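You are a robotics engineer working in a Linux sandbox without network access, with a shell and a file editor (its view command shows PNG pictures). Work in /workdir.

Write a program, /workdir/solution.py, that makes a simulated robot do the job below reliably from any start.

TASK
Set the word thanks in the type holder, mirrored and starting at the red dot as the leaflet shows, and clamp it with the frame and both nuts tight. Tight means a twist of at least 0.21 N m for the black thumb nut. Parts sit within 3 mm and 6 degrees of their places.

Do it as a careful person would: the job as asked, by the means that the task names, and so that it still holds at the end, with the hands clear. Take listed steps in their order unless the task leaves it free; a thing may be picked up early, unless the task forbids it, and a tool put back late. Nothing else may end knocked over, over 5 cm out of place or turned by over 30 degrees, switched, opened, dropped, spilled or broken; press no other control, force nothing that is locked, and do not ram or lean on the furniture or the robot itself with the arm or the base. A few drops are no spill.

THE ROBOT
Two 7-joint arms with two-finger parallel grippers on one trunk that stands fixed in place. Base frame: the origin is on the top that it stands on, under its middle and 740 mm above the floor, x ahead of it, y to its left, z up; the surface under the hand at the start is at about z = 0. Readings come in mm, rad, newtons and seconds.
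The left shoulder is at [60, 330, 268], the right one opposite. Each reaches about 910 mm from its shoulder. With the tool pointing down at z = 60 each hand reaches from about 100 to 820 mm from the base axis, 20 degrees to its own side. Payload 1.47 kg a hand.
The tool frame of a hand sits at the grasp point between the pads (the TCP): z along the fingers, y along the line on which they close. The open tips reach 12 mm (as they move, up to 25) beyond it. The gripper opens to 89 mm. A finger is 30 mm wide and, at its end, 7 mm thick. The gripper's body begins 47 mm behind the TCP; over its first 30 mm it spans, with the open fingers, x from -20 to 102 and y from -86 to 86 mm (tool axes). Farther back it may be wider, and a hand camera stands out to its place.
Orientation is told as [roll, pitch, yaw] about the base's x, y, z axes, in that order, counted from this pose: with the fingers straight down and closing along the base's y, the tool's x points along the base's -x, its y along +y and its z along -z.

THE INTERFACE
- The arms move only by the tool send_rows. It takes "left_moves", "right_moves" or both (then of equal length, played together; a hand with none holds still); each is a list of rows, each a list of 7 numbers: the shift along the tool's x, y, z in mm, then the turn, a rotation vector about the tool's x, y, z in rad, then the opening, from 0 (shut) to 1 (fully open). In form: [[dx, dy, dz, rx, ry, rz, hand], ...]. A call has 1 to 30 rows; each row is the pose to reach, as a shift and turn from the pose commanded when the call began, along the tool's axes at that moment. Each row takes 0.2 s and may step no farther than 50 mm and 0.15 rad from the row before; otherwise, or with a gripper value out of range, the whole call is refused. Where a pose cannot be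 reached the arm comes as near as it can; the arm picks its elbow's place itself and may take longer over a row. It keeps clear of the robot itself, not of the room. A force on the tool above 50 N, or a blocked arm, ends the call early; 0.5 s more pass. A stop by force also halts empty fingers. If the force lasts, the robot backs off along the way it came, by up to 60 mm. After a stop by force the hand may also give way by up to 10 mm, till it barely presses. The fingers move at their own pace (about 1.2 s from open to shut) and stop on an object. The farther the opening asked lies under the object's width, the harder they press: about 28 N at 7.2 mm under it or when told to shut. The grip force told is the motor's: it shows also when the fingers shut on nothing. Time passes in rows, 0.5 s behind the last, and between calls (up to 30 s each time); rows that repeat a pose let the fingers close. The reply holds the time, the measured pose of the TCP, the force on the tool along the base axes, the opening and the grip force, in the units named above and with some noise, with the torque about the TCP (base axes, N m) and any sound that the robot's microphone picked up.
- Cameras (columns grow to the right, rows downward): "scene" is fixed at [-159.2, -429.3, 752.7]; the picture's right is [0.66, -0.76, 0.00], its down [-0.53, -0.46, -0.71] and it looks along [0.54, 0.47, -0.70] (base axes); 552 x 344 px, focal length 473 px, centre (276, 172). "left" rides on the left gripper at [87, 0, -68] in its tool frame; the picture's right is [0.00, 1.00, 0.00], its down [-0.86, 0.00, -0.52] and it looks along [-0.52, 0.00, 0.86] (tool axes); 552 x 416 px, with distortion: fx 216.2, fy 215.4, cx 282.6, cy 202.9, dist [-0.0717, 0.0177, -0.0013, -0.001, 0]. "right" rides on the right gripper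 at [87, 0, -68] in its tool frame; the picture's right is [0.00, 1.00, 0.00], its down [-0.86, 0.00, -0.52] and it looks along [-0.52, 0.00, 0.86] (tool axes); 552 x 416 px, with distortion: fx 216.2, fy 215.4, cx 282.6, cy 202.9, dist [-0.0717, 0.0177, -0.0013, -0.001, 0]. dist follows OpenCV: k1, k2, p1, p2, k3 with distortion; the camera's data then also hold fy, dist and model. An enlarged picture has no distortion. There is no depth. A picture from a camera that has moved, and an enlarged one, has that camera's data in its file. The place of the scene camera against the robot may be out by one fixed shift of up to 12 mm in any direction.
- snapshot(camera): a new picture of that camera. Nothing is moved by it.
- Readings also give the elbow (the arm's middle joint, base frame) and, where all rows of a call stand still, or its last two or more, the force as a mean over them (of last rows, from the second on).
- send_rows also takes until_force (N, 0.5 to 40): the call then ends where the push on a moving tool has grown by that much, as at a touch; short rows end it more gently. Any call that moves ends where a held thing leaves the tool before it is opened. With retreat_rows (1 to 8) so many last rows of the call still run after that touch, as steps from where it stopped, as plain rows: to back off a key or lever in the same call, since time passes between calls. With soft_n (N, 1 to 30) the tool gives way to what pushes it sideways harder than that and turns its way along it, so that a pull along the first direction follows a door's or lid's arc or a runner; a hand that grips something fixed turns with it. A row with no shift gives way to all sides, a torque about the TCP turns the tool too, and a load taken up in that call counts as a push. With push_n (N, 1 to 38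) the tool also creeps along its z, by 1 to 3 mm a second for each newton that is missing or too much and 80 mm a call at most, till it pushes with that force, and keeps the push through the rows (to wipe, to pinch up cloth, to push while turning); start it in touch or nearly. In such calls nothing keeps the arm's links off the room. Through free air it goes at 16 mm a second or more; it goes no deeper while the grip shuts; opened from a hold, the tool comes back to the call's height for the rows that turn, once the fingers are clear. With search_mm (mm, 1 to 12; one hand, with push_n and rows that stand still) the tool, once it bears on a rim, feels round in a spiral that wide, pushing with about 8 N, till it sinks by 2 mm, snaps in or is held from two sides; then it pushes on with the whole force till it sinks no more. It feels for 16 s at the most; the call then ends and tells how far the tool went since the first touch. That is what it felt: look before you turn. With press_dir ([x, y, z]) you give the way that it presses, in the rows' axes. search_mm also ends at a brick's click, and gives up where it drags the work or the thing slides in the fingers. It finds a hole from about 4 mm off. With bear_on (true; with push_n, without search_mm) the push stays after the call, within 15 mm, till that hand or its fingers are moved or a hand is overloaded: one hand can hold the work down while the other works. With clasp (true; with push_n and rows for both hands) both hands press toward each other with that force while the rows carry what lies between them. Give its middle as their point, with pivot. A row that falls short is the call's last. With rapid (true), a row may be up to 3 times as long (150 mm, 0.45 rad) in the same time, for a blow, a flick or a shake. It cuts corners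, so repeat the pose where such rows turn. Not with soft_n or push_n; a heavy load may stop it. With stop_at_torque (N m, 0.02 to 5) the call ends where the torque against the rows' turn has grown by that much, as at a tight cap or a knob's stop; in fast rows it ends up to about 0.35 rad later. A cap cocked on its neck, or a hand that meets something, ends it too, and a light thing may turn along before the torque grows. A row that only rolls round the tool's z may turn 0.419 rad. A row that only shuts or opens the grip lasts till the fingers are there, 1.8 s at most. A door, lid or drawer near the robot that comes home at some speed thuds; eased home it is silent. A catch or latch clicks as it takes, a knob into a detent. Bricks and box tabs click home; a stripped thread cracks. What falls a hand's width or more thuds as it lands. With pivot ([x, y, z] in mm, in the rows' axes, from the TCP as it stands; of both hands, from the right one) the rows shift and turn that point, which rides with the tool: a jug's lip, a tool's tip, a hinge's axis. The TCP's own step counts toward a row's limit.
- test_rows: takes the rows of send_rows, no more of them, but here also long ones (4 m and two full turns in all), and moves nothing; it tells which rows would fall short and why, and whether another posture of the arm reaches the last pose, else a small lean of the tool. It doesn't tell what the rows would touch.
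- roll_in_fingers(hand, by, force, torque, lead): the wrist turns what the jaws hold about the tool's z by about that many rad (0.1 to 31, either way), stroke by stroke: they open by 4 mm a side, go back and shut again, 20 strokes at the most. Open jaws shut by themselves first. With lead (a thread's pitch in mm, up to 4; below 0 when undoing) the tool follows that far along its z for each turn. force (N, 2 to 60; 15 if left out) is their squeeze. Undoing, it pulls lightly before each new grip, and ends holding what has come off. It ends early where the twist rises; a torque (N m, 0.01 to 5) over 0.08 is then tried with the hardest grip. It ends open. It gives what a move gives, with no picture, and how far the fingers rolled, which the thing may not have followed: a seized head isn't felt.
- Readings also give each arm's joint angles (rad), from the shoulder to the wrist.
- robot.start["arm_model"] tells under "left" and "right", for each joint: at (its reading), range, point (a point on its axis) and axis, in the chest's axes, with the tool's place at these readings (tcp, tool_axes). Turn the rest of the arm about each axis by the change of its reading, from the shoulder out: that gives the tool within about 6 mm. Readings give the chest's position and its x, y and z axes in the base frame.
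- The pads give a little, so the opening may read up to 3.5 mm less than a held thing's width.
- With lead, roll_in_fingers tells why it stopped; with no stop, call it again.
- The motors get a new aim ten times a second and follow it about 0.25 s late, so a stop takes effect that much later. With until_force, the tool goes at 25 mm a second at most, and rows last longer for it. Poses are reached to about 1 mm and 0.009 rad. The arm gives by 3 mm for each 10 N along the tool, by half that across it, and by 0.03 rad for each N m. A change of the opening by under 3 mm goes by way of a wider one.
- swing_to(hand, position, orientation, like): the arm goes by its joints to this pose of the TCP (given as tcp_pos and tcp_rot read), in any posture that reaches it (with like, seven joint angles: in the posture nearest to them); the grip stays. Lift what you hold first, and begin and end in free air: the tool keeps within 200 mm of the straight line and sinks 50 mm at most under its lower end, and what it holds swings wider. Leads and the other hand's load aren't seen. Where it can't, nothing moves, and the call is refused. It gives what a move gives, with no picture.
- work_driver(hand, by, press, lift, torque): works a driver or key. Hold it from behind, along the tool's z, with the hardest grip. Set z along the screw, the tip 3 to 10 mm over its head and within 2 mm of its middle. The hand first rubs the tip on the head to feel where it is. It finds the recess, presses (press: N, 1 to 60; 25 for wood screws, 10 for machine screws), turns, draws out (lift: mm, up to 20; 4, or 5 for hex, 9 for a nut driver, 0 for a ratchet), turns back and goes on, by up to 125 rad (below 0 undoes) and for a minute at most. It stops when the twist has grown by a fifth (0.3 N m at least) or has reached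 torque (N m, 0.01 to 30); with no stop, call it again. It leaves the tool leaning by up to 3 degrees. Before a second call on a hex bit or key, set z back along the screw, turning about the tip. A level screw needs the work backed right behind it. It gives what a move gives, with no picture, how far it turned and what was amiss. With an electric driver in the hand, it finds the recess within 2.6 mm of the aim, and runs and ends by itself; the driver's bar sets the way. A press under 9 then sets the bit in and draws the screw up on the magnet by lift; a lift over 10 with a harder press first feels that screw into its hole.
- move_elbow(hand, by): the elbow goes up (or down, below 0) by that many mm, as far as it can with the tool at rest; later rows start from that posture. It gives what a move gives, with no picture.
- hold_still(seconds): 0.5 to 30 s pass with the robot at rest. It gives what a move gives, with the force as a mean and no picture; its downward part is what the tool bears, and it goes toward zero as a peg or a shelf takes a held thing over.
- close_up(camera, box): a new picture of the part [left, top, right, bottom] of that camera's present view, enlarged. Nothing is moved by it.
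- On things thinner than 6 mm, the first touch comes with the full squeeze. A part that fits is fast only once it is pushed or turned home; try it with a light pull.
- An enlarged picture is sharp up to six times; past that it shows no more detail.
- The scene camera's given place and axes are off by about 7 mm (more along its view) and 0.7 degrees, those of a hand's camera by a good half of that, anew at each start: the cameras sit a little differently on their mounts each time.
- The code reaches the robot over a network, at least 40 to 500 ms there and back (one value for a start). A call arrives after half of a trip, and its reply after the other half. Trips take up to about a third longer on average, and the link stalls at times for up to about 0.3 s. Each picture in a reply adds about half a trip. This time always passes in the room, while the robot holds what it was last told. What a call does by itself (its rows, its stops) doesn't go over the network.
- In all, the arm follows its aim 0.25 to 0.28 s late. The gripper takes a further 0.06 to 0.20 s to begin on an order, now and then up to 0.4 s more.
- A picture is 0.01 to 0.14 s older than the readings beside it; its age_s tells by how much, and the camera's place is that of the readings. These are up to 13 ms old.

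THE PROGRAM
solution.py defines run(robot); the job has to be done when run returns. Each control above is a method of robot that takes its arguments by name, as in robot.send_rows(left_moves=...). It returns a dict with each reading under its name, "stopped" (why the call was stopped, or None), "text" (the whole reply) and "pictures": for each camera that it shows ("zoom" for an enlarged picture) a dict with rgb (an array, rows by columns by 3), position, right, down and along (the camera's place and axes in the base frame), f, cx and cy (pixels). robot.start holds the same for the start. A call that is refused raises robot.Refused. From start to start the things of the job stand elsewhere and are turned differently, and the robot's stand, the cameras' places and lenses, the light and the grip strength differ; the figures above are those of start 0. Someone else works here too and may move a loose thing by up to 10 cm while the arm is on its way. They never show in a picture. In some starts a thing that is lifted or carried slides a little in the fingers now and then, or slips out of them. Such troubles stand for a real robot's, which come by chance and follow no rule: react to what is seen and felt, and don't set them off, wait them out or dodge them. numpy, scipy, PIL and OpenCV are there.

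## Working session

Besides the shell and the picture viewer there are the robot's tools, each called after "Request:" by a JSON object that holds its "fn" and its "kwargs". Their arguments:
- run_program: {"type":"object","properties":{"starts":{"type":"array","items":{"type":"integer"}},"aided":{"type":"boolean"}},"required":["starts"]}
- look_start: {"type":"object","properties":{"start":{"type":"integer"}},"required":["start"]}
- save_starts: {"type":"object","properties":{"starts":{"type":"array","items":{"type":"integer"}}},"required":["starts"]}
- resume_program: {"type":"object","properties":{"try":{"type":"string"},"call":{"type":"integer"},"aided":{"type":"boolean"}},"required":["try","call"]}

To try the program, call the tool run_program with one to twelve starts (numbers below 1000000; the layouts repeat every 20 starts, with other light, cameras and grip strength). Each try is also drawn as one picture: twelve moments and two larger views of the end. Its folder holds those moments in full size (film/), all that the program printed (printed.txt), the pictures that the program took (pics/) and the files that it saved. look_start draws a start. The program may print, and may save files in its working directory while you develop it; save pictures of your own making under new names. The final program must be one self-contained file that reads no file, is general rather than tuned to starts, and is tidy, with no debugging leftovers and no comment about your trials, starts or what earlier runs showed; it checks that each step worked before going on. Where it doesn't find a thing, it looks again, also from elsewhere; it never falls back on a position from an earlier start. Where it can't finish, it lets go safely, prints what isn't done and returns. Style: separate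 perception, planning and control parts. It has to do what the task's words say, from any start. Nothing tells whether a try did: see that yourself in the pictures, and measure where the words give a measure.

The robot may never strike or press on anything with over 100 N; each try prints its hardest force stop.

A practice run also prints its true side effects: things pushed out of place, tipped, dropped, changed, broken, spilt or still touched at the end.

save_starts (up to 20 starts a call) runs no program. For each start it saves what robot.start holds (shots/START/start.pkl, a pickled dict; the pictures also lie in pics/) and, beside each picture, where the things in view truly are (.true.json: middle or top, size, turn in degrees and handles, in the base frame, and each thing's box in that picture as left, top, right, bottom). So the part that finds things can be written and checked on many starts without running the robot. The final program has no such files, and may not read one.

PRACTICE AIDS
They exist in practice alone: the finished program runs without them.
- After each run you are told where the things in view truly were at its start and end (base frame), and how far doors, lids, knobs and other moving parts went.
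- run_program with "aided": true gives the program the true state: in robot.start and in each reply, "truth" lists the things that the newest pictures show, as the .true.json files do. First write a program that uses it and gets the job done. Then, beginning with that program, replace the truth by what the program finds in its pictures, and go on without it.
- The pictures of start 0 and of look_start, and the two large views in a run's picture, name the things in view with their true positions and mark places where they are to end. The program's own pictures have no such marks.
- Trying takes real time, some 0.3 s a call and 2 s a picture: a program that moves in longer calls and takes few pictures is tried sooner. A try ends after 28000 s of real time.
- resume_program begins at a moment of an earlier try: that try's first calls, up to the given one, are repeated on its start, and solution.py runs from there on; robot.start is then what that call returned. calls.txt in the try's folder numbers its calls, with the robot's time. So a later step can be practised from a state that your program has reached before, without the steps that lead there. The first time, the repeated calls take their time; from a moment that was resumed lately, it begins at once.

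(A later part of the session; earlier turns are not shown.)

```bash
cd /workdir; ls; wc -l src/*.py; nproc
```

```text
bak
dev
pics
runs
shots
solution.py
src
start0
  111 src/a_base.py
  327 src/b_shapes.py
  447 src/c_see.py
   89 src/d_arm.py
  361 src/e_plan.py
  151 src/f_hand.py
  452 src/g_job.py
 1938 total
2
```

```bash
cd /workdir; cat src/a_base.py src/b_shapes.py
```

```text
"""Sets the word THANKS in a type holder and clamps it with the frame and two thumb nuts.

Perception fits edge models of the parts to enlarged pictures of the hand cameras.
Planning picks views, grips and paths that the arms reach and that touch nothing else.
Control moves the hands by sight and touch and checks each step before the next one.
Lengths are in mm, forces in N; poses are 4 x 4 matrices in the base frame.
"""
import copy
import heapq
import itertools
from collections import Counter
from contextlib import suppress
from dataclasses import dataclass
from functools import cached_property, lru_cache, partial
from operator import itemgetter

import cv2
import numpy as np
from scipy.spatial import KDTree
from scipy.spatial.transform import Rotation


class Setback(Exception):
    """A step did not work; it may be tried again after a new look."""


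class NoWay(Setback):
    """No free way leads to a pose; the hand has not set out."""


# ======================================================================================
# Rigid motions
# ======================================================================================

def rigid(axes=np.eye(3), origin=(0, 0, 0)):
    pose = np.eye(4)
    pose[:3, :3], pose[:3, 3] = axes, origin
    return pose


def shift(x=0.0, y=0.0, z=0.0):
    return rigid(origin=(x, y, z))


def spin(vector):
    """The rotation matrix of a rotation vector."""
    return cv2.Rodrigues(np.asarray(vector, float))[0]


def turn(axis, degrees):
    return rigid(spin(np.radians(degrees) * np.eye(3)["xyz".index(axis)]))


def yaws(step, span=360):
    return [turn("z", yaw) for yaw in np.arange(0, span, step)]


def inverse(pose):
    return rigid(pose[:3, :3].T, -pose[:3, :3].T @ pose[:3, 3])


def moved(pose, points):
    return np.asarray(points, float) @ pose[:3, :3].T + pose[:3, 3]


def from_step(step):
    """The pose of six numbers: a shift and a rotation vector."""
    return rigid(spin(step[3:]), step[:3])


def to_step(pose):
    return np.r_[pose[:3, 3], Rotation.from_matrix(pose[:3, :3]).as_rotvec()]


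def between(first, second, share):
    return first @ from_step(share * to_step(inverse(first) @ second))


def length(vectors):
    return np.linalg.norm(vectors, axis=-1)


def unit(vectors):
    return vectors / (length(vectors)[..., None] + 1e-12)


def angle(first, second):
    return np.degrees(np.arccos(np.clip(np.dot(first, second), -1, 1)))


def apart(first, second):
    """The distance (mm) and the angle (degrees) between two poses."""
    step = to_step(inverse(first) @ second)
    return length(step[:3]), np.degrees(length(step[3:]))


def near(first, second, distance, degrees):
    return bool(np.all(np.array(apart(first, second)) < (distance, degrees)))


UP = np.array([0.0, 0.0, 1.0])
DOWN = turn("y", 180)  # the tool's axes at orientation zero


def tilt(pose):
    return angle(pose[:3, 2], UP)


def heading(pose):
    """The turn about the vertical that a nearly level pose has."""
    return turn("z", np.degrees(np.arctan2(pose[1, 0], pose[0, 0])))


# ======================================================================================
# The shapes of the parts and of the hand
# ======================================================================================

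class Solid:
    """A convex prism over a counter-clockwise polygon."""

    def __init__(self, polygon, bottom, top):
        sides = unit(np.roll(polygon, -1, 0) - polygon)[:, ::-1] * (1, -1)
        self.normals = np.r_[at_height(sides, 0), [UP, -UP]]
        self.offsets = np.r_[(sides * polygon).sum(1), top, -bottom]
        self.corners = np.r_[at_height(polygon, bottom), at_height(polygon, top)]

    def placed(self, pose):
        solid = copy.copy(self)
        solid.normals, solid.corners = self.normals @ pose[:3, :3].T, moved(pose, self.corners)
        solid.offsets = self.offsets + solid.normals @ pose[:3, 3]
        return solid

    def distance(self, points):
        return (points @ self.normals.T - self.offsets).max(-1)

    def hides(self, points, eye, margin):
        """Which of the points cannot be seen from the eye."""
        rates = (eye - points) @ self.normals.T
        crossings = (self.offsets + margin - points @ self.normals.T) / np.where(rates == 0, 1e-9, rates)
        enters = np.where(rates < 0, crossings, 0).max(1).clip(0)
        return enters < np.where(rates >= 0, crossings, 1).min(1).clip(max=1)

    def cloud(self):
        """Points on the solid's skin."""
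        spacing = np.clip(np.ptp(self.corners, axis=0).max() / 8, 4, 12)
        spans = zip(self.corners.min(0), self.corners.max(0))
        points = grid(*(np.linspace(a, b, int((b - a) / spacing) + 2) for a, b in spans))
        return np.r_[self.corners, points[abs(self.distance(points) + 1) < 1.01]]


def grid(*axes):
    return np.stack(np.meshgrid(*axes, indexing="ij"), -1).reshape(-1, len(axes)).astype(float)


def at_height(points, z):
    return np.c_[points, np.full(len(points), float(z))]


def rectangle(half_x, half_y, x=0.0, y=0.0):
    return np.array([(-1, -1), (1, -1), (1, 1), (-1, 1)]) * (half_x, half_y) + (x, y)


def ring(radius, sides, x=0.0, y=0.0):
    angles = (np.arange(sides) + 0.5) * 2 * np.pi / sides
    return np.c_[x + radius * np.cos(angles), y + radius * np.sin(angles)]


def edge(start, end, spacing, outward=UP, rounding=0.0, crease=1.0):
    """Samples of an edge: place, direction, outward diagonal, radius of its rounding and
    its weight where it shows as a crease rather than as an outline."""
    start, end = np.array(start, float), np.array(end, float)
    count = max(1, round(length(end - start) / spacing))
    places = start + (np.arange(count)[:, None] + 0.8) / (count + 0.6) * (end - start)
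    return np.c_[places, np.tile(np.r_[unit(end - start), outward, rounding, crease], (count, 1))]


def rim(polygon, z, spacings, rounding=0.0, crease=1.0, facing=1):
    """The edges round a level face; a clockwise polygon is a hole."""
    corners = at_height(polygon, z)
    return np.vstack([edge(a, b, spacing, unit(np.cross(unit(b - a), UP) + facing * UP), rounding, crease)
                      for a, b, spacing in zip(corners, np.roll(corners, -1, 0), np.resize(spacings, len(corners)))])


def uprights(polygon, bottom, top, spacing, rounding=0.0, crease=0.3):
    outward = unit(unit(polygon - np.roll(polygon, 1, 0)) + unit(polygon - np.roll(polygon, -1, 0)))
    return np.vstack([edge((*corner, bottom), (*corner, top), spacing, (*out, 0), rounding, crease)
                      for corner, out in zip(polygon, outward)])


class Shape:
    """A part in its own frame: solids, edges to fit, dabs of colour (name, places, normal)
    and the number of turns about z in which it looks the same."""

    def __init__(self, name, solids, edges=(), dabs=(), symmetry=1):
        self.name, self.solids, self.dabs, self.symmetry = name, solids, dabs, symmetry
        self.edges = np.vstack([np.zeros((0, 11)), *edges])
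        corners = np.vstack([solid.corners for solid in solids] or [self.edges[:, :3]])
        self.corners = grid(*zip(corners.min(0), corners.max(0)))
        self.middle = self.corners.mean(0)
        self.radius = length(self.corners[0] - self.middle)

    @cached_property
    def cloud(self):
        return np.vstack([solid.cloud() for solid in self.solids])


@dataclass(eq=False)
class Part:
    """A shape at a pose."""

    shape: Shape
    pose: np.ndarray

    @property
    def middle(self):
        return moved(self.pose, self.shape.middle)

    @property
    def corners(self):
        return moved(self.pose, self.shape.corners)

    @property
    def cloud(self):
        return moved(self.pose, self.shape.cloud)

    @property
    def lowest(self):
        return self.cloud[:, 2].min()

    def distance(self, points):
        local = moved(inverse(self.pose), points)
        return np.min([solid.distance(local) for solid in self.shape.solids], 0)

    def hides(self, points, eye, margin):
        back = inverse(self.pose)
        points, eye = moved(back, points), moved(back, eye)
        return np.any([solid.hides(points, eye, margin) for solid in self.shape.solids], 0)

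    def carried(self, motion):
        return Part(self.shape, motion @ self.pose)

    def twins(self):
        """The same part in each of its equivalent poses."""
        return [Part(self.shape, self.pose @ yaw) for yaw in yaws(360 / self.shape.symmetry)]


def most_like(pose, parts):
    """The part that is turned the least from a pose."""
    return min(parts, key=lambda part: apart(part.pose, pose)[1])


def clearance(body, obstacles):
    """The least distance of a body from the table and the obstacles, up to 30 mm."""
    points = body.cloud
    least = min(30.0, points[:, 2].min())
    for obstacle in obstacles:
        close = points[length(points - obstacle.middle) < obstacle.shape.radius + 30]
        least = obstacle.distance(close).min(initial=least)
    return least


def joined(name, parts):
    """One shape made of several parts."""
    edges = []
    for part in parts:
        places, along, outward, rest = np.split(part.shape.edges, (3, 6, 9), 1)
        edges.append(np.c_[moved(part.pose, places), along @ part.pose[:3, :3].T, outward @ part.pose[:3, :3].T, rest])
    return Shape(name, [solid.placed(part.pose) for part in parts for solid in part.shape.solids], edges)


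# A type: x across the letter, y toward the letter's top, z from its foot to its face.
WORD = "THANKS"
TYPE_WIDTH = dict(T=18.0, H=24.0, A=22.5, N=21.0, K=19.5, S=16.5)
TYPE_DEPTH, TYPE_HEIGHT, LETTER_HEIGHT = 22.0, 34.0, 35.2
FOOT_DEPTH, FOOT_HEIGHT = 32.0, 12.0
STROKE_RADIUS = 1.39
S_BOW = [(-4.1, 5.9), (-2.3, 7.3), (0, 7.75), (2.4, 7.25), (4.1, 5.8), (4.7, 3.8), (3.95, 1.8), (2, 0.45)]
STROKES = dict(
    T=[[(-6.5, 7.7), (6.5, 7.7)], [(0, 7.7), (0, -7.7)]],
    H=[[(-8.5, -7.7), (-8.5, 7.7)], [(8.5, -7.7), (8.5, 7.7)], [(-8.5, 0), (8.5, 0)]],
    A=[[(-7.7, -7.7), (0, 7.7), (7.7, -7.7)], [(-5, -2.4), (5, -2.4)]],
    N=[[(-7, 7.7), (-7, -7.7), (7, 7.7), (7, -7.7)]],
    K=[[(6.25, 7.7), (6.25, -7.7)], [(6.25, -1.4), (-6.25, 7.7)], [(1.9, 1.8), (-6.25, -7.7)]],
    S=[S_BOW + [(-x, -y) for x, y in S_BOW[::-1]]])


def type_shape(letter):
    half = TYPE_WIDTH[letter] / 2
    body, foot = rectangle(half, TYPE_DEPTH / 2), rectangle(half, FOOT_DEPTH / 2)
    strokes = [at_height(np.array(pair), LETTER_HEIGHT)
               for line in STROKES[letter] for pair in zip(line, line[1:])]

    def off_strokes(points):
        return np.min([length((points - a - np.outer(((points - a) @ (b - a) / length(b - a) ** 2)
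                                                     .clip(0, 1), b - a))[:, :2]) for a, b in strokes], 0)

    outline = np.vstack([edge(a + side, b + side, 1.2) for a, b in strokes
                         for side in np.outer((-1, 1), np.cross(unit(b - a), UP)) * STROKE_RADIUS])
    face = grid(np.arange(1.2 - half, half - 1, 1.2), np.arange(-9.6, 10, 1.2), [LETTER_HEIGHT])
    dabs = [("cream", face[off_strokes(face) < 0.8], UP),
            ("black", face[off_strokes(face) > 2.4][::2] - (0, 0, 0.6), UP),
            ("brass", grid((-6, -2, 2, 6), np.arange(-14, 15, 4), [0]), -UP)]
    for side in (-1, 1):
        dabs += [("brass", grid([side * half], (-8, -3, 3, 8), np.arange(3, 32, 4)), (side, 0, 0)),
                 ("brass", grid((-6, -2, 2, 6), [side * TYPE_DEPTH / 2], (16, 21, 26, 31)), (0, side, 0))]
    edges = [outline[off_strokes(outline[:, :3]) > STROKE_RADIUS - 0.1],
             rim(body, TYPE_HEIGHT, 2, 0.5), uprights(body, FOOT_HEIGHT, TYPE_HEIGHT, 2, 0.5),
             rim(foot, FOOT_HEIGHT, 2, 0.5, 0.3), uprights(foot, 0, FOOT_HEIGHT, 2, 0.5),
             rim(foot, 0, 2, 0.5, 0.3, facing=-1)]
    return Shape(f"letter {letter}", [Solid(body, 0, TYPE_HEIGHT), Solid(foot, 0, FOOT_HEIGHT)], edges, dabs,
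                 symmetry=2 if letter in "HNS" else 1)


# The holder: x toward the end with the red dot, y toward the letters' tops, z from its underside.
PLATE_TOP, WALL_TOP, BOSS_TOP, STUD_TOP, STUD_X = 12.0, 20.0, 24.0, 43.0, 100.0
RED_DOT = np.array([52.3, -26.0, 12.3])
POCKET_LENGTH = 123.1


def holder_shape():
    edges = [rim(rectangle(119.5, 29.5), PLATE_TOP, 4), rim(rectangle(67.2, 21.2), WALL_TOP, 4),
             rim(rectangle(63.3, 18), WALL_TOP, 2.5), rim(rectangle(POCKET_LENGTH / 2, 16.25)[::-1], WALL_TOP - 1.75, 3, crease=0.3)]
    solids = [Solid(rectangle(120, 30), 0, PLATE_TOP)]
    for side in (-1, 1):
        x = side * STUD_X
        edges += [rim(ring(11.65, 36, x), BOSS_TOP, 3), rim(ring(2, 24, x), STUD_TOP, 3)]
        solids += [Solid(ring(12, 12, x), 0, BOSS_TOP), Solid(ring(3.2, 8, x), 0, STUD_TOP),
                   Solid(rectangle(67.5, 1.6, y=side * 19.9), 0, WALL_TOP),
                   Solid(rectangle(1.95, 21.5, x=side * 65.55), 0, WALL_TOP)]
    return Shape("holder", solids, edges, [("steel", grid(np.arange(-80, 81, 10), (-26, 26), [PLATE_TOP]), UP)])


FRAME_WIDTH, FRAME_HEIGHT = 44.0, 5.0


def frame_shape():
    outer, window = rectangle(118, FRAME_WIDTH / 2), rectangle(62.8, 12)[::-1]
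    edges, solids = [], []
    for polygon in (outer, window, ring(3.7, 60, -STUD_X)[::-1], ring(3.7, 60, STUD_X)[::-1]):
        edges += [rim(polygon, FRAME_HEIGHT, (4, 0.6), 0.4, 0.3), rim(polygon, 0, (4, 0.6), 0.4, 0.2, facing=-1)]
    for side in (-1, 1):
        solids += [Solid(rectangle(118, 5, y=side * 17), 0, FRAME_HEIGHT),
                   Solid(rectangle(27.6, 22, x=side * 90.4), 0, FRAME_HEIGHT)]
    ends = np.outer((-1, 1), (64.8, 94.3, 105.7, 116)).ravel()
    dabs = [("blue", grid(np.arange(-110, 111, 20), (-17, 17), [FRAME_HEIGHT]), UP),
            ("blue", grid(ends, (-1.5, -0.5, 0.5, 1.5), [FRAME_HEIGHT]), UP)]
    return Shape("frame", solids, edges, dabs, symmetry=2)


NUT_FLATS, NUT_HEIGHT = 27.1, 14.0
THREAD_LENGTH, THREAD_PITCH = 6.0, 1.0  # above its thread a nut slides freely on the stud


def nut_shape():
    outer = ring(NUT_FLATS / 2 / np.cos(np.pi / 12), 12)
    edges = [rim(outer, NUT_HEIGHT, 1.5, 0.8, 0.4), uprights(outer, 4, NUT_HEIGHT - 1, 1.5, crease=0),
             rim(ring(3.3, 12)[::-1], NUT_HEIGHT - 0.3, 2, crease=0.7), rim(outer, 3, 2, 0.8, 0.4, facing=-1)]
    dabs = [("black", at_height(ring(9, 12), z), normal) for z, normal in ((0, -UP), (NUT_HEIGHT, UP))]
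    dabs += [("black", np.array([(*corner, 7.0)]), unit(np.r_[corner, 0])) for corner in outer]
    return Shape("nut", [Solid(outer, 0, NUT_HEIGHT)], edges, dabs, symmetry=12)


BOARD_HALF, BOARD_TOP, RAIL_TOP = np.array([145.0, 300.0]), 8.0, 18.0


def board_shape():
    outline = rectangle(*BOARD_HALF)
    return Shape("board", [Solid(outline, 0, BOARD_TOP)], [rim(outline, BOARD_TOP, 8)])


def surroundings_shape():
    """Round the board: the frame's rails, the leaflet, two walls and the wall shelves."""
    leaflet = Solid(rectangle(60, 310, x=60), -50, 290).placed(shift(x=158) @ turn("y", 18))
    solids = [leaflet, Solid(rectangle(50, 900, x=410), 0, 900), Solid(rectangle(900, 50, y=-670), 0, 900)]
    for side in (-1, 1):
        solids += [Solid(rectangle(37, 6, 85, side * 60), 0, RAIL_TOP),
                   Solid(rectangle(140, 200, 240, side * 525), 310, 520)]
    return Shape("surroundings", solids)


TYPES = {letter: type_shape(letter) for letter in WORD}
HOLDER, FRAME, NUT = holder_shape(), frame_shape(), nut_shape()
BOARD, SURROUNDINGS = board_shape(), surroundings_shape()

# Where the parts belong, in the holder's frame.
ROW_LENGTH = sum(TYPE_WIDTH.values())
LETTER_SEATS = [Part(TYPES[letter], shift(ROW_LENGTH / 2 - end + TYPE_WIDTH[letter] / 2, 0, PLATE_TOP))
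                for letter, end in zip(WORD, np.cumsum([TYPE_WIDTH[letter] for letter in WORD]))]
FRAME_SEAT = Part(FRAME, shift(z=BOSS_TOP))
NUT_SEATS = [Part(NUT, shift(side * STUD_X, 0, BOSS_TOP + FRAME_HEIGHT)) for side in (1, -1)]
SEATS = [*LETTER_SEATS, FRAME_SEAT, *NUT_SEATS]

FULL_GAP, FINGER_HALF = 89.0, 16.0
FINGER_GAPS = (0, 22, 44.7, 66.6, 88.8)


def tip_reach(gap):
    """How far the finger tips stand beyond the TCP."""
    return float(np.interp(gap, FINGER_GAPS, (24.02, 24.85, 23.19, 19.12, 11.86)))


def finger_outline(gap):
    """The edges of the fingers that the hand's own camera sees against the background."""
    pad, tip = gap / 2 + np.interp(gap, FINGER_GAPS, (-0.92, 0.24, 0.53, 0.71, 0.81)), tip_reach(gap)
    lines = [((14.93, 2.7, 1.27), (14.93, 6.3, 1.27), 0.4), ((14.93, 6.97, 2.3), (14.93, 6.97, 13), 1),
             ((-11, 0, 0), (11, 0, 0), 1.5), ((-15.99, 0, 6), (-15.99, 0, 35), 1.5)]
    if gap < 30:
        lines += [((6.65, 10, 10.32), (6.65, 13, 10.32), 0.4), ((6.65, 14.09, 11.3), (6.65, 14.09, 25), 1.2)]
    return Shape("fingers", [], [edge(*[(x, side * (pad + out), tip - back) for x, out, back in ends], spacing)
                                 for *ends, spacing in lines for side in (-1, 1)])


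@lru_cache(maxsize=None)
def gripper_shape(gap):
    """The fingers, their links and the gripper's body, in the tool's frame."""
    tip = tip_reach(gap)
    blocks = [(FINGER_HALF, 0, 7.5, 0, 44), (8, 7, 15, 10, 44), (15, 5, 23, 32, 58), (15, 1, 32, 52, 70),
              (15, -5, 42, 62, 100)]
    solids = [Solid(rectangle(half, (far - near) / 2, y=side * (gap + near + far) / 2), tip - top, tip - end)
              for half, near, far, end, top in blocks for side in (-1, 1)]
    solids += [Solid(rectangle(20, 45), -77, -47), Solid(ring(1, 8) * (45, 60), -160, -77)]
    return Shape("gripper", solids)


@lru_cache(maxsize=None)
def hand_shape(gap):
    """The gripper with its camera and the wrist."""
    solids = [Solid(rectangle(36, 23, x=78), -105, -72), Solid(rectangle(3, 23, x=103), -72, -55),
              Solid(ring(48, 8), -310, -160)]
    return Shape("hand", gripper_shape(gap).solids + solids)


def stand_shape(shoulders):
    """The trunk and the arms' columns."""
    solids = [Solid(ring(58, 12), 0, 100), Solid(rectangle(45, 22, x=45), 95, 122), Solid(ring(25, 8), 0, 900)]
    for x, y, z in shoulders:
        solids += [Solid(ring(70, 16, x + 10, y), 0, 50), Solid(ring(56, 12, x, y), 0, z + 50)]
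    return Shape("stand", solids)
```

```bash
cd /workdir; cat src/c_see.py
```

```text
# ======================================================================================
# Perception
# ======================================================================================

NOMINAL_MOUNT = shift(86.6, 0, -68.2) @ turn("y", -31.143) @ turn("z", 90)
MOUNT_SPREAD = np.array([10, 10, 10, 0.01, 0.01, 0.01])
EDGE_NOISE = 0.4  # mm per sample, made generous because neighbouring samples err alike
SURE, LIKELY = 0.78, 0.5  # scores
UPRIGHT = 40  # degrees of tilt at most
WORK_MIDDLE = (300, 0)
FREE = np.array([20, 20, 20, 0.5, 0.5, 0.5])
SAME_LEVEL = np.array([20, 20, 0.1, 0.001, 0.001, 0.5])


class Camera:
    """A hand camera's true place on its tool, and the offset of its reported poses."""

    def __init__(self, picture):
        self.lens = np.array([[picture["f"], 0, picture["cx"]],
                              [0, picture.get("fy", picture["f"]), picture["cy"]], [0, 0, 1]])
        self.distortion = np.array(picture.get("dist", np.zeros(5)), float)
        self.size = np.array(picture["rgb"].shape[1::-1])
        self.mount = NOMINAL_MOUNT
        self.offset = np.eye(4)
        self.pairs = []

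    def compare(self, reported, measured):
        """Takes in the tool's pose as a picture tells it and as the arm tells it."""
        self.pairs.append((reported, measured))
        axes = spin(np.mean([to_step(b @ inverse(a))[3:] for a, b in self.pairs], 0))
        self.offset = rigid(axes, np.mean([b[:3, 3] - axes @ a[:3, 3] for a, b in self.pairs], 0))

    def box(self, tool, points, margin):
        """The part of the plain picture that shows these points with a margin (mm)."""
        local = moved(inverse(tool @ self.mount), points)
        local[:, 2] = local[:, 2].clip(20)
        rays = at_height((local[:, :2] / local[:, 2:]).clip(-1.5, 1.5), 1)
        pixels = cv2.projectPoints(rays, np.zeros(3), np.zeros(3), self.lens, self.distortion)[0][:, 0]
        border = margin * self.lens[0, 0] / local[:, 2:]
        low = (pixels - border).min(0).clip(0, self.size - 40)
        high = (pixels + border).max(0).clip(low + 40, self.size)
        return [int(value) for value in (*low, *high)]


class View:
    """An enlarged picture of a hand camera."""

    def __init__(self, picture, camera, gap):
        self.camera, self.gap = camera, gap
        self.focal, self.centre = picture["f"], np.array([picture["cx"], picture["cy"]])
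        axes = Rotation.from_matrix(np.transpose([picture[key] for key in ("right", "down", "along")]))
        self.reported_tool = rigid(axes.as_matrix(), picture["position"]) @ inverse(NOMINAL_MOUNT)
        self.colours = cv2.GaussianBlur(picture["rgb"].astype(np.float32), (0, 0), 0.8)
        self.brightness = float(np.percentile(self.colours[::4, ::4, 0], 80))
        self.shades = np.log(self.colours + 0.15 * self.brightness + 1)
        self.size = np.array(self.colours.shape[1::-1])

    @property
    def tool(self):
        return self.camera.offset @ self.reported_tool

    @property
    def pose(self):
        return self.tool @ self.camera.mount

    @property
    def eye(self):
        return self.pose[:3, 3]

    def pixels(self, points):
        local = moved(inverse(self.pose), points)
        return local[..., :2] / local[..., 2:].clip(1) * self.focal + self.centre

    def inside(self, pixels):
        return ((pixels > 3) & (pixels < self.size - 4)).all(-1)

    def shows(self, points, others=(), margin=0.5):
        """Which points lie in the picture, hidden neither by the hand nor by other parts."""
        seen, eye = self.inside(self.pixels(points)), self.eye
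        for part in (Part(gripper_shape(round(self.gap)), self.tool), *others):
            seen &= ~part.hides(points, eye, margin)
        return seen


def sample(image, pixels):
    pixels = pixels.astype(np.float32)
    return cv2.remap(image, pixels[..., 0], pixels[..., 1], cv2.INTER_LINEAR, borderMode=cv2.BORDER_REPLICATE)


def ramp(values, zero, one):
    return np.clip((values - zero) / (one - zero), 0, 1)


def likeness(colour, rgb, brightness):
    """From 0 to 1, how much pixels look like one of the parts' colours."""
    red, green, blue = np.moveaxis(rgb + 2.0, -1, 0)
    if colour == "brass":
        glare = ramp(red / min(brightness, 220), 1.0, 1.1)
        return np.maximum(glare, ramp(blue / red, 0.58, 0.38) * ramp(green / red, 0.35, 0.5))
    if colour == "black":
        return ramp(np.maximum(red, blue) / brightness, 0.65, 0.45) * ramp(blue / red, 0.35, 0.55)
    if colour == "cream":
        return ramp(red / brightness, 0.5, 0.7) * ramp(blue / red, 0.3, 0.45)
    if colour == "blue":
        return ramp(blue / red, 1.05, 1.25)
    if colour == "red":
        return ramp(green / red, 0.72, 0.55) * ramp(blue / green, 0.6, 0.8)
    return ramp(blue / red, 0.7, 0.85) * ramp(blue / red, 1.45, 1.25)


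def colour_score(view, part, others=()):
    """The share of a part's visible skin that has its colours."""
    if not part.shape.dabs:
        return 1.0
    eye, values = view.eye, [np.zeros(1)]
    for colour, places, normal in part.shape.dabs:
        points = moved(part.pose, places)
        if unit(eye - points.mean(0)) @ part.pose[:3, :3] @ normal > 0.3:
            points = points[view.shows(points, others) & ~part.hides(points, eye, -0.1)]
            if len(points):
                values.append(likeness(colour, sample(view.colours, view.pixels(points)[None])[0], view.brightness))
    return float(np.concatenate(values).mean())


def facing_edges(part, eye):
    """Places, directions and weights of the edges that a part shows to an eye (own frame)."""
    edges, eye = part.shape.edges, moved(inverse(part.pose), eye)
    places, along, outward = edges[:, :3], edges[:, 3:6], edges[:, 6:9]
    across = np.cross(along, unit(places - eye))
    weights, across = length(across), unit(across)
    agreement = (across * outward).sum(1)
    outline = abs(agreement) > np.where(edges[:, 10] > 0, 0.707, 0.96)
    weights = weights * np.where(outline, 1, edges[:, 10])
    for solid in part.shape.solids:
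        weights[solid.hides(places, eye, -0.03)] = 0
    bulge = np.where(outline[:, None], across * np.sign(agreement)[:, None], outward)
    places = places + edges[:, 9:10] * (bulge - np.sqrt(2) * outward)
    keep = weights > 0.1
    return places[keep], along[keep], weights[keep]


class Matches:
    """For each visible edge sample of a part, the nearby edge in a view, as a plane of sight."""

    LEAST_CONTRAST = 0.02

    def __init__(self, view, part, others, reach):
        places, along, weights = facing_edges(part, view.eye)
        points = moved(part.pose, places)
        seen = view.shows(points, others) if part.shape.solids else view.inside(view.pixels(points))
        self.view, self.places, self.expected = view, places[seen], weights[seen]
        self.weights, self.planes, self.pixel = np.zeros(0), np.zeros((0, 3)), 1.0
        if not seen.any():
            return
        pixels = view.pixels(points[seen])
        tangents = unit(view.pixels(moved(part.pose, self.places + 0.1 * along[seen])) - pixels)
        normals = tangents[:, ::-1] * (1, -1)
        self.pixel = moved(inverse(view.pose), points[seen])[:, 2].mean() / view.focal
        offsets, contrast = self.strongest_steps(pixels, tangents, normals, max(2.0, reach / self.pixel))
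        rays = at_height((pixels + offsets[:, None] * normals - view.centre) / view.focal, 1)
        self.planes = unit(np.cross(rays, at_height(tangents, 0)))
        self.weights = self.expected * ramp(contrast, self.LEAST_CONTRAST, 2.5 * self.LEAST_CONTRAST)

    def strongest_steps(self, pixels, tangents, normals, reach):
        steps = 0.5 * np.arange(-int(2 * reach) - 2, int(2 * reach) + 3)
        lines = pixels[:, None] + steps[None, :, None] * normals[:, None]
        profiles = np.mean([sample(self.view.colours, lines + k * tangents[:, None]) for k in (-2, 0, 2)], 0)
        profiles /= profiles.mean(1, keepdims=True) + 0.15 * self.view.brightness + 1
        slopes = length(profiles[:, 2:] - profiles[:, :-2])
        before, here, after, steps = slopes[:, :-2], slopes[:, 1:-1], slopes[:, 2:], steps[2:-2]
        merit = np.sqrt(here) * (here > before) * (here >= after) * np.exp(-(steps / reach) ** 2)
        best = np.arange(len(pixels)), merit.argmax(1)
        bend = before[best] - 2 * here[best] + after[best] - 1e-9
        fraction = (0.5 * (before[best] - after[best]) / bend).clip(-1, 1)
        return steps[best[1]] + 0.5 * fraction, here[best] * (merit[best] > 0)

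    def misses(self, pose):
        """How far each sample lies off its plane, and how that changes with the pose."""
        relative = inverse(self.view.pose) @ pose
        planes = self.planes @ relative[:3, :3]
        return (moved(relative, self.places) * self.planes).sum(1), np.c_[planes, np.cross(self.places, planes)]

    def share(self, pose):
        """The share of the expected edges that is found in place."""
        close = ramp(abs(self.misses(pose)[0]) / max(0.3, self.pixel), 1.5, 0.8)
        return float(self.weights @ close / (self.expected.sum() + 3))


def align(start, sights, reaches, spread, others=()):
    """The pose near a start that lays the shape of each (view, shape) onto its edges."""
    pose, stiffness = start, (EDGE_NOISE / np.asarray(spread)) ** 2
    for reach in reaches:
        found = [Matches(view, Part(shape, pose), others, reach) for view, shape in sights]
        for _ in range(4):
            curvature, pull = np.diag(stiffness), stiffness * to_step(inverse(start) @ pose)
            for matches in found:
                misses, slopes = matches.misses(pose)
                scale = max(0.15, reach / 3, 0.5 * matches.pixel)
                weights = matches.weights / (1 + (misses / scale) ** 2) / max(1, 2.5 * matches.pixel) ** 2
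                curvature += slopes.T * weights @ slopes
                pull += slopes.T @ (weights * misses)
            pose = pose @ from_step(-np.linalg.solve(curvature, pull))
    return pose


def fit(part, views, reaches=(2, 1.5, 1.2, 0.7, 0.4), spread=FREE, others=()):
    return Part(part.shape, align(part.pose, [(view, part.shape) for view in views], reaches, spread, others))


def score(part, views, others=()):
    """From 0 to 1, how well a part's edges and colours agree with the views."""
    return float(np.mean([Matches(view, part, others, 0.6).share(part.pose) * colour_score(view, part, others)
                          for view in views]))


def edge_maps(view, centre, half, cell, bins):
    """For each direction, how strong an edge the view shows over a level square."""
    steps = np.arange(-half, half + 1) * cell
    pixels = view.pixels(grid(steps, steps, [0]) + centre).reshape(len(steps), len(steps), 2)
    blur = 0.4 * cell * view.focal / length(view.eye - centre)
    flat = sample(cv2.GaussianBlur(view.shades, (0, 0), blur), pixels)
    along_x, along_y = (cv2.Sobel(flat, -1, *order) / 8 for order in ((0, 1), (1, 0)))
    doubled = ((along_x + 1j * along_y) ** 2).sum(-1)
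    strength, phase = view.inside(pixels) * abs(doubled) / (abs(doubled) + 0.04 ** 2), np.angle(doubled)
    return np.float32([cv2.GaussianBlur(strength * (np.cos(phase - 2 * np.pi * k / bins).clip(0) ** 2 - 0.15),
                                        (0, 0), 0.8) for k in range(bins)])


def sweep(views, guesses, radius, cell, peaks=1):
    """Slides each guessed part over a level square; gives (merit, part) for its best places."""
    bins, slide = 12, int(radius / cell)
    centre = np.mean([guess.middle for guess in guesses], 0)
    half = slide + int(1.5 * max(guess.shape.radius for guess in guesses) / cell) + 4
    windows = [np.lib.stride_tricks.sliding_window_view(edge_maps(view, centre, half, cell, bins),
                                                        (2 * slide + 1,) * 2, (1, 2)) for view in views]
    eyes, results = [view.eye for view in views], []
    for guess in guesses:
        merits = 0
        for eye, window in zip(eyes, windows):
            places, along, weights = (values[::2] for values in facing_edges(guess, eye))
            rays = moved(guess.pose, np.array([places, places + 0.1 * along])) - eye
            spots, ahead = (rays * (centre[2] - eye[2]) / rays[..., 2:] + eye - centre)[..., :2]
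            normal = np.arctan2(*(ahead - spots).T[::-1]) + np.pi / 2
            cells = (np.round(spots / cell).astype(int) + half - slide).clip(0, 2 * (half - slide))
            patches = window[np.round(normal / np.pi * bins).astype(int) % bins, cells[:, 0], cells[:, 1]]
            merits = merits + np.tensordot(np.float32(weights), patches, 1) / (weights.sum() + 10)
        for _ in range(peaks):
            row, column = np.unravel_index(merits.argmax(), merits.shape)
            results.append((float(merits.max()), guess.carried(shift((row - slide) * cell, (column - slide) * cell))))
            cv2.circle(merits, (int(column), int(row)), int(45 / cell), 0, -1)
    return results


def leaders(candidates, count):
    """The best of (merit, part), leaving out near copies."""
    chosen = []
    for _, part in sorted(candidates, key=lambda candidate: -candidate[0]):
        if not any(near(part.pose, other.pose, 8, 14) for other in chosen):
            chosen.append(part)
        if len(chosen) == count:
            break
    return chosen


def calibrate(finger_views):
    """Finds the camera's place on its tool from views of the fingers."""
    view = finger_views[0]
    guesses = [Part(finger_outline(view.gap), shift(z=height) @ view.tool) for height in range(-12, 13, 2)]
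    fingers = leaders(sweep([view], guesses, 16, 0.4), 1)[0]
    sights = [(view, finger_outline(view.gap)) for view in finger_views]
    view.camera.mount = inverse(align(fingers.pose, sights, (1, 1, 0.6, 0.4), MOUNT_SPREAD)) @ view.pose


def best_of(parts, views, others=()):
    """(score, part) for the part that agrees best with the views."""
    return max(((score(part, views, others), part) for part in parts), key=lambda pair: pair[0])


def find_board(views):
    guesses = [Part(BOARD, shift(*WORK_MIDDLE) @ turn("z", yaw)) for yaw in range(-12, 13)]
    return best_of([fit(part, views, (6, 4, 3, 2), SAME_LEVEL) for part in leaders(sweep(views, guesses, 220, 4), 3)],
                   views)


def spot_bars(views, shape, first):
    """Likely places of the holder or the frame in wide views, level with a first pose and within half a turn of it."""
    guesses = [Part(shape, shift(*WORK_MIDDLE) @ first @ yaw) for yaw in yaws(3, 180)]
    parts = [fit(part, views, (4, 3, 2), SAME_LEVEL) for part in leaders(sweep(views, guesses, 300, 3, 3), 8)]
    return sorted(parts, key=lambda part: -score(part, views))


def spot_small_things(view, known):
    """Places where a wide view shows a spot that stands out from the surface round it."""
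    cell, height = 2.0, 18
    xs, ys = np.arange(0, 640, cell), np.arange(-640, 640, cell)
    points = grid(xs, ys, [height])
    flat = sample(np.uint8(view.colours), view.pixels(points).reshape(len(xs), len(ys), 2))
    ratio = np.log((flat + 12.0) / (cv2.medianBlur(flat, 51) + 12.0))
    spots = (ratio[..., 2] < -0.6) | (ratio[..., 2] - ratio[..., 0] < -0.35)
    spots = cv2.morphologyEx(np.uint8(spots), cv2.MORPH_CLOSE, np.ones((5, 5)))
    spots[spots > 0] = view.shows(points[spots.ravel() > 0], known, 4)
    share = cv2.GaussianBlur(np.float32(cv2.morphologyEx(spots, cv2.MORPH_OPEN, np.ones((5, 5)))), (0, 0), 5)
    peaks = ((share == cv2.dilate(share, np.ones((15, 15)))) & (share > 0.2)).ravel()
    return points[peaks][np.argsort(-share.ravel()[peaks])]


def rested(shape, attitude, place, floor):
    """A part in an attitude with its middle over a place and its lowest corner on the floor."""
    pose = attitude @ shift(*-shape.middle)
    return Part(shape, shift(*place[:2], floor - Part(shape, pose).lowest) @ pose)


def upright_attitudes(shape):
    return yaws(10, 360 / shape.symmetry)


def fallen_attitudes(shape):
    if shape is NUT:
        return [yaw @ turn("x", 90) for yaw in yaws(10)] + [yaw @ turn("x", 180) for yaw in yaws(10, 30)]
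    falls = [turn("y", 90), turn("x", 103), turn("x", 180), turn("y", -90), turn("x", -103)]
    return [yaw @ fall for fall in falls[:3 if shape.symmetry == 2 else 5] for yaw in yaws(10)]


def brink(board, place):
    """The point of the board's upper edge next to a place, with x pointing off the board."""
    sides = [board.pose @ turn("z", 90 * k) @ shift(BOARD_HALF[k % 2], 0, BOARD_TOP) for k in range(4)]
    side = max(sides, key=lambda side: moved(inverse(side), place)[0])
    return side @ shift(y=moved(inverse(side), place)[1])


def beyond_board(board, place):
    return moved(inverse(brink(board, place)), place)[0]


def tipped(part, board):
    """A part that stands level with the board's top, tipped over its edge down to the table."""
    hinge = brink(board, part.middle)
    points = moved(inverse(hinge) @ part.pose, part.shape.cloud)
    lean = np.degrees(np.arcsin(BOARD_TOP / points[points[:, 2] < 0.5, 0].max(initial=2 * BOARD_TOP)))
    return Part(part.shape, hinge @ turn("y", lean) @ inverse(hinge) @ part.pose)


def ways_to_rest(shape, attitude, place, board):
    beyond = beyond_board(board, place)
    ways = [rested(shape, attitude, place, BOARD_TOP * (beyond < 5))]
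    if -12 < beyond < 30:
        ways += [tipped(rested(shape, attitude, moved(brink(board, place), (out, 0, 0)), BOARD_TOP), board)
                 for out in (1, 9)]
    return ways


def best_match(views, guesses, radius, others=(), spread=FREE):
    """(score, part) for the best of the guesses after sliding and fitting them."""
    parts = leaders(sweep(views, guesses, radius, min(1.0, 0.5 + guesses[0].shape.radius / 100)), 3)
    parts = [fit(part, views, spread=spread, others=others) for part in parts]
    if guesses[0].shape is FRAME:  # few edges tell its place along its length
        parts += [fit(Part(FRAME, parts[0].pose @ shift(x)), views, (1, 0.7, 0.4), spread, others) for x in range(-5, 6)]
    return best_of(parts, views, others)


def turned_about(part, degrees):
    """The part turned about its own z by each of the angles."""
    return [Part(part.shape, part.pose @ turn("z", yaw)) for yaw in degrees]


def settle_holder(views, rough, board, others=()):
    """(score, part) for the holder near a rough place: on the board, on the table or leaning."""
    def rests(part):
        level = Part(part.shape, shift(*part.middle[:2], BOARD_TOP) @ heading(part.pose))
        drift = (level.middle - tipped(level, board).middle)[:2]
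        return [level, tipped(level.carried(shift(*drift)), board), level.carried(shift(z=-BOARD_TOP))]

    found = []
    for way in range(1 if beyond_board(board, rough.middle) < -15 else 3):
        part = best_match(views, turned_about(rests(rough)[way], np.arange(-4, 5)), 10, others, SAME_LEVEL)[1]
        found.append(fit(rests(part)[way], views, (1.2, 0.7, 0.4), SAME_LEVEL, others))
    return best_of(found, views, others)


def dot_redness(view, holder):
    """How red the view is where the holder's dot should be."""
    points = moved(holder.pose, grid(np.arange(-2.5, 3), np.arange(-2.5, 3), [0]) + RED_DOT)
    return float(likeness("red", sample(view.colours, view.pixels(points)[None]), view.brightness).mean())


def grounded(part, eye, supports):
    """One view tells depth and tilt poorly. So a nearly level part is levelled, and one that nearly
    rests on a support or the table is slid along the line of sight until it does."""
    sight = part.middle - eye
    if tilt(part.pose) < 200 / part.shape.radius:
        part = Part(part.shape, shift(*part.middle) @ heading(part.pose) @ shift(*-part.shape.middle))
    shares = np.linspace(-0.035, 0.035, 71)
    rooms = np.array([clearance(part.carried(shift(*share * sight)), supports) for share in shares])
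    return part.carried(shift(*shares[np.argmax(rooms < 0)] * sight)) if rooms[0] > 0 > rooms[-1] else part


def identify(views, place, board, shapes, others=()):
    """(score, part) for the type or nut that the views show near a place."""
    found = []
    for attitudes in (upright_attitudes, fallen_attitudes):
        for shape in shapes:
            guesses = [way for attitude in attitudes(shape) for way in ways_to_rest(shape, attitude, place, board)]
            found.append(best_match(views, guesses, 18, others))
        found.sort(key=lambda pair: -pair[0])
        if found[0][0] > SURE:
            break
    return found[0][0], grounded(found[0][1], views[0].eye, [board])


class Scene:
    """What is known of the things on the table."""

    def __init__(self, shoulders):
        self.stand = Part(stand_shape(shoulders), np.eye(4))
        self.board = None
        self.holder = None  # with all that has been set in it
        self.seated = {}  # for each filled seat, the part in the holder's frame
        self.loose = []

    @property
    def fixtures(self):
        return [self.stand] + ([Part(SURROUNDINGS, self.board.pose)] if self.board else [])

    def things(self, but=None):
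        return [part for part in (self.holder, *self.loose) if part not in (None, but)]

    def forget(self, part):
        self.loose = [other for other in self.loose if other is not part]

    def replace(self, part, new):
        self.forget(part)
        self.loose.append(new)
        return new

    def fill(self, seat, part):
        """Notes a part as sitting in a seat; with None, the seat as empty."""
        self.seated.pop(seat, None)
        if part:
            self.seated[seat] = part.carried(inverse(self.holder.pose))
        self.holder = Part(joined("holder", [Part(HOLDER, np.eye(4)), *self.seated.values()]), self.holder.pose)

    def unaccounted(self):
        """The small shapes that a newly seen thing may have. Only an upright letter is surely read."""
        sure = [part.shape for part in (*self.loose, *self.seated.values()) if tilt(part.pose) < UPRIGHT]
        return [shape for shape in (*TYPES.values(), NUT) if sure.count(shape) < (2 if shape is NUT else 1)]
```

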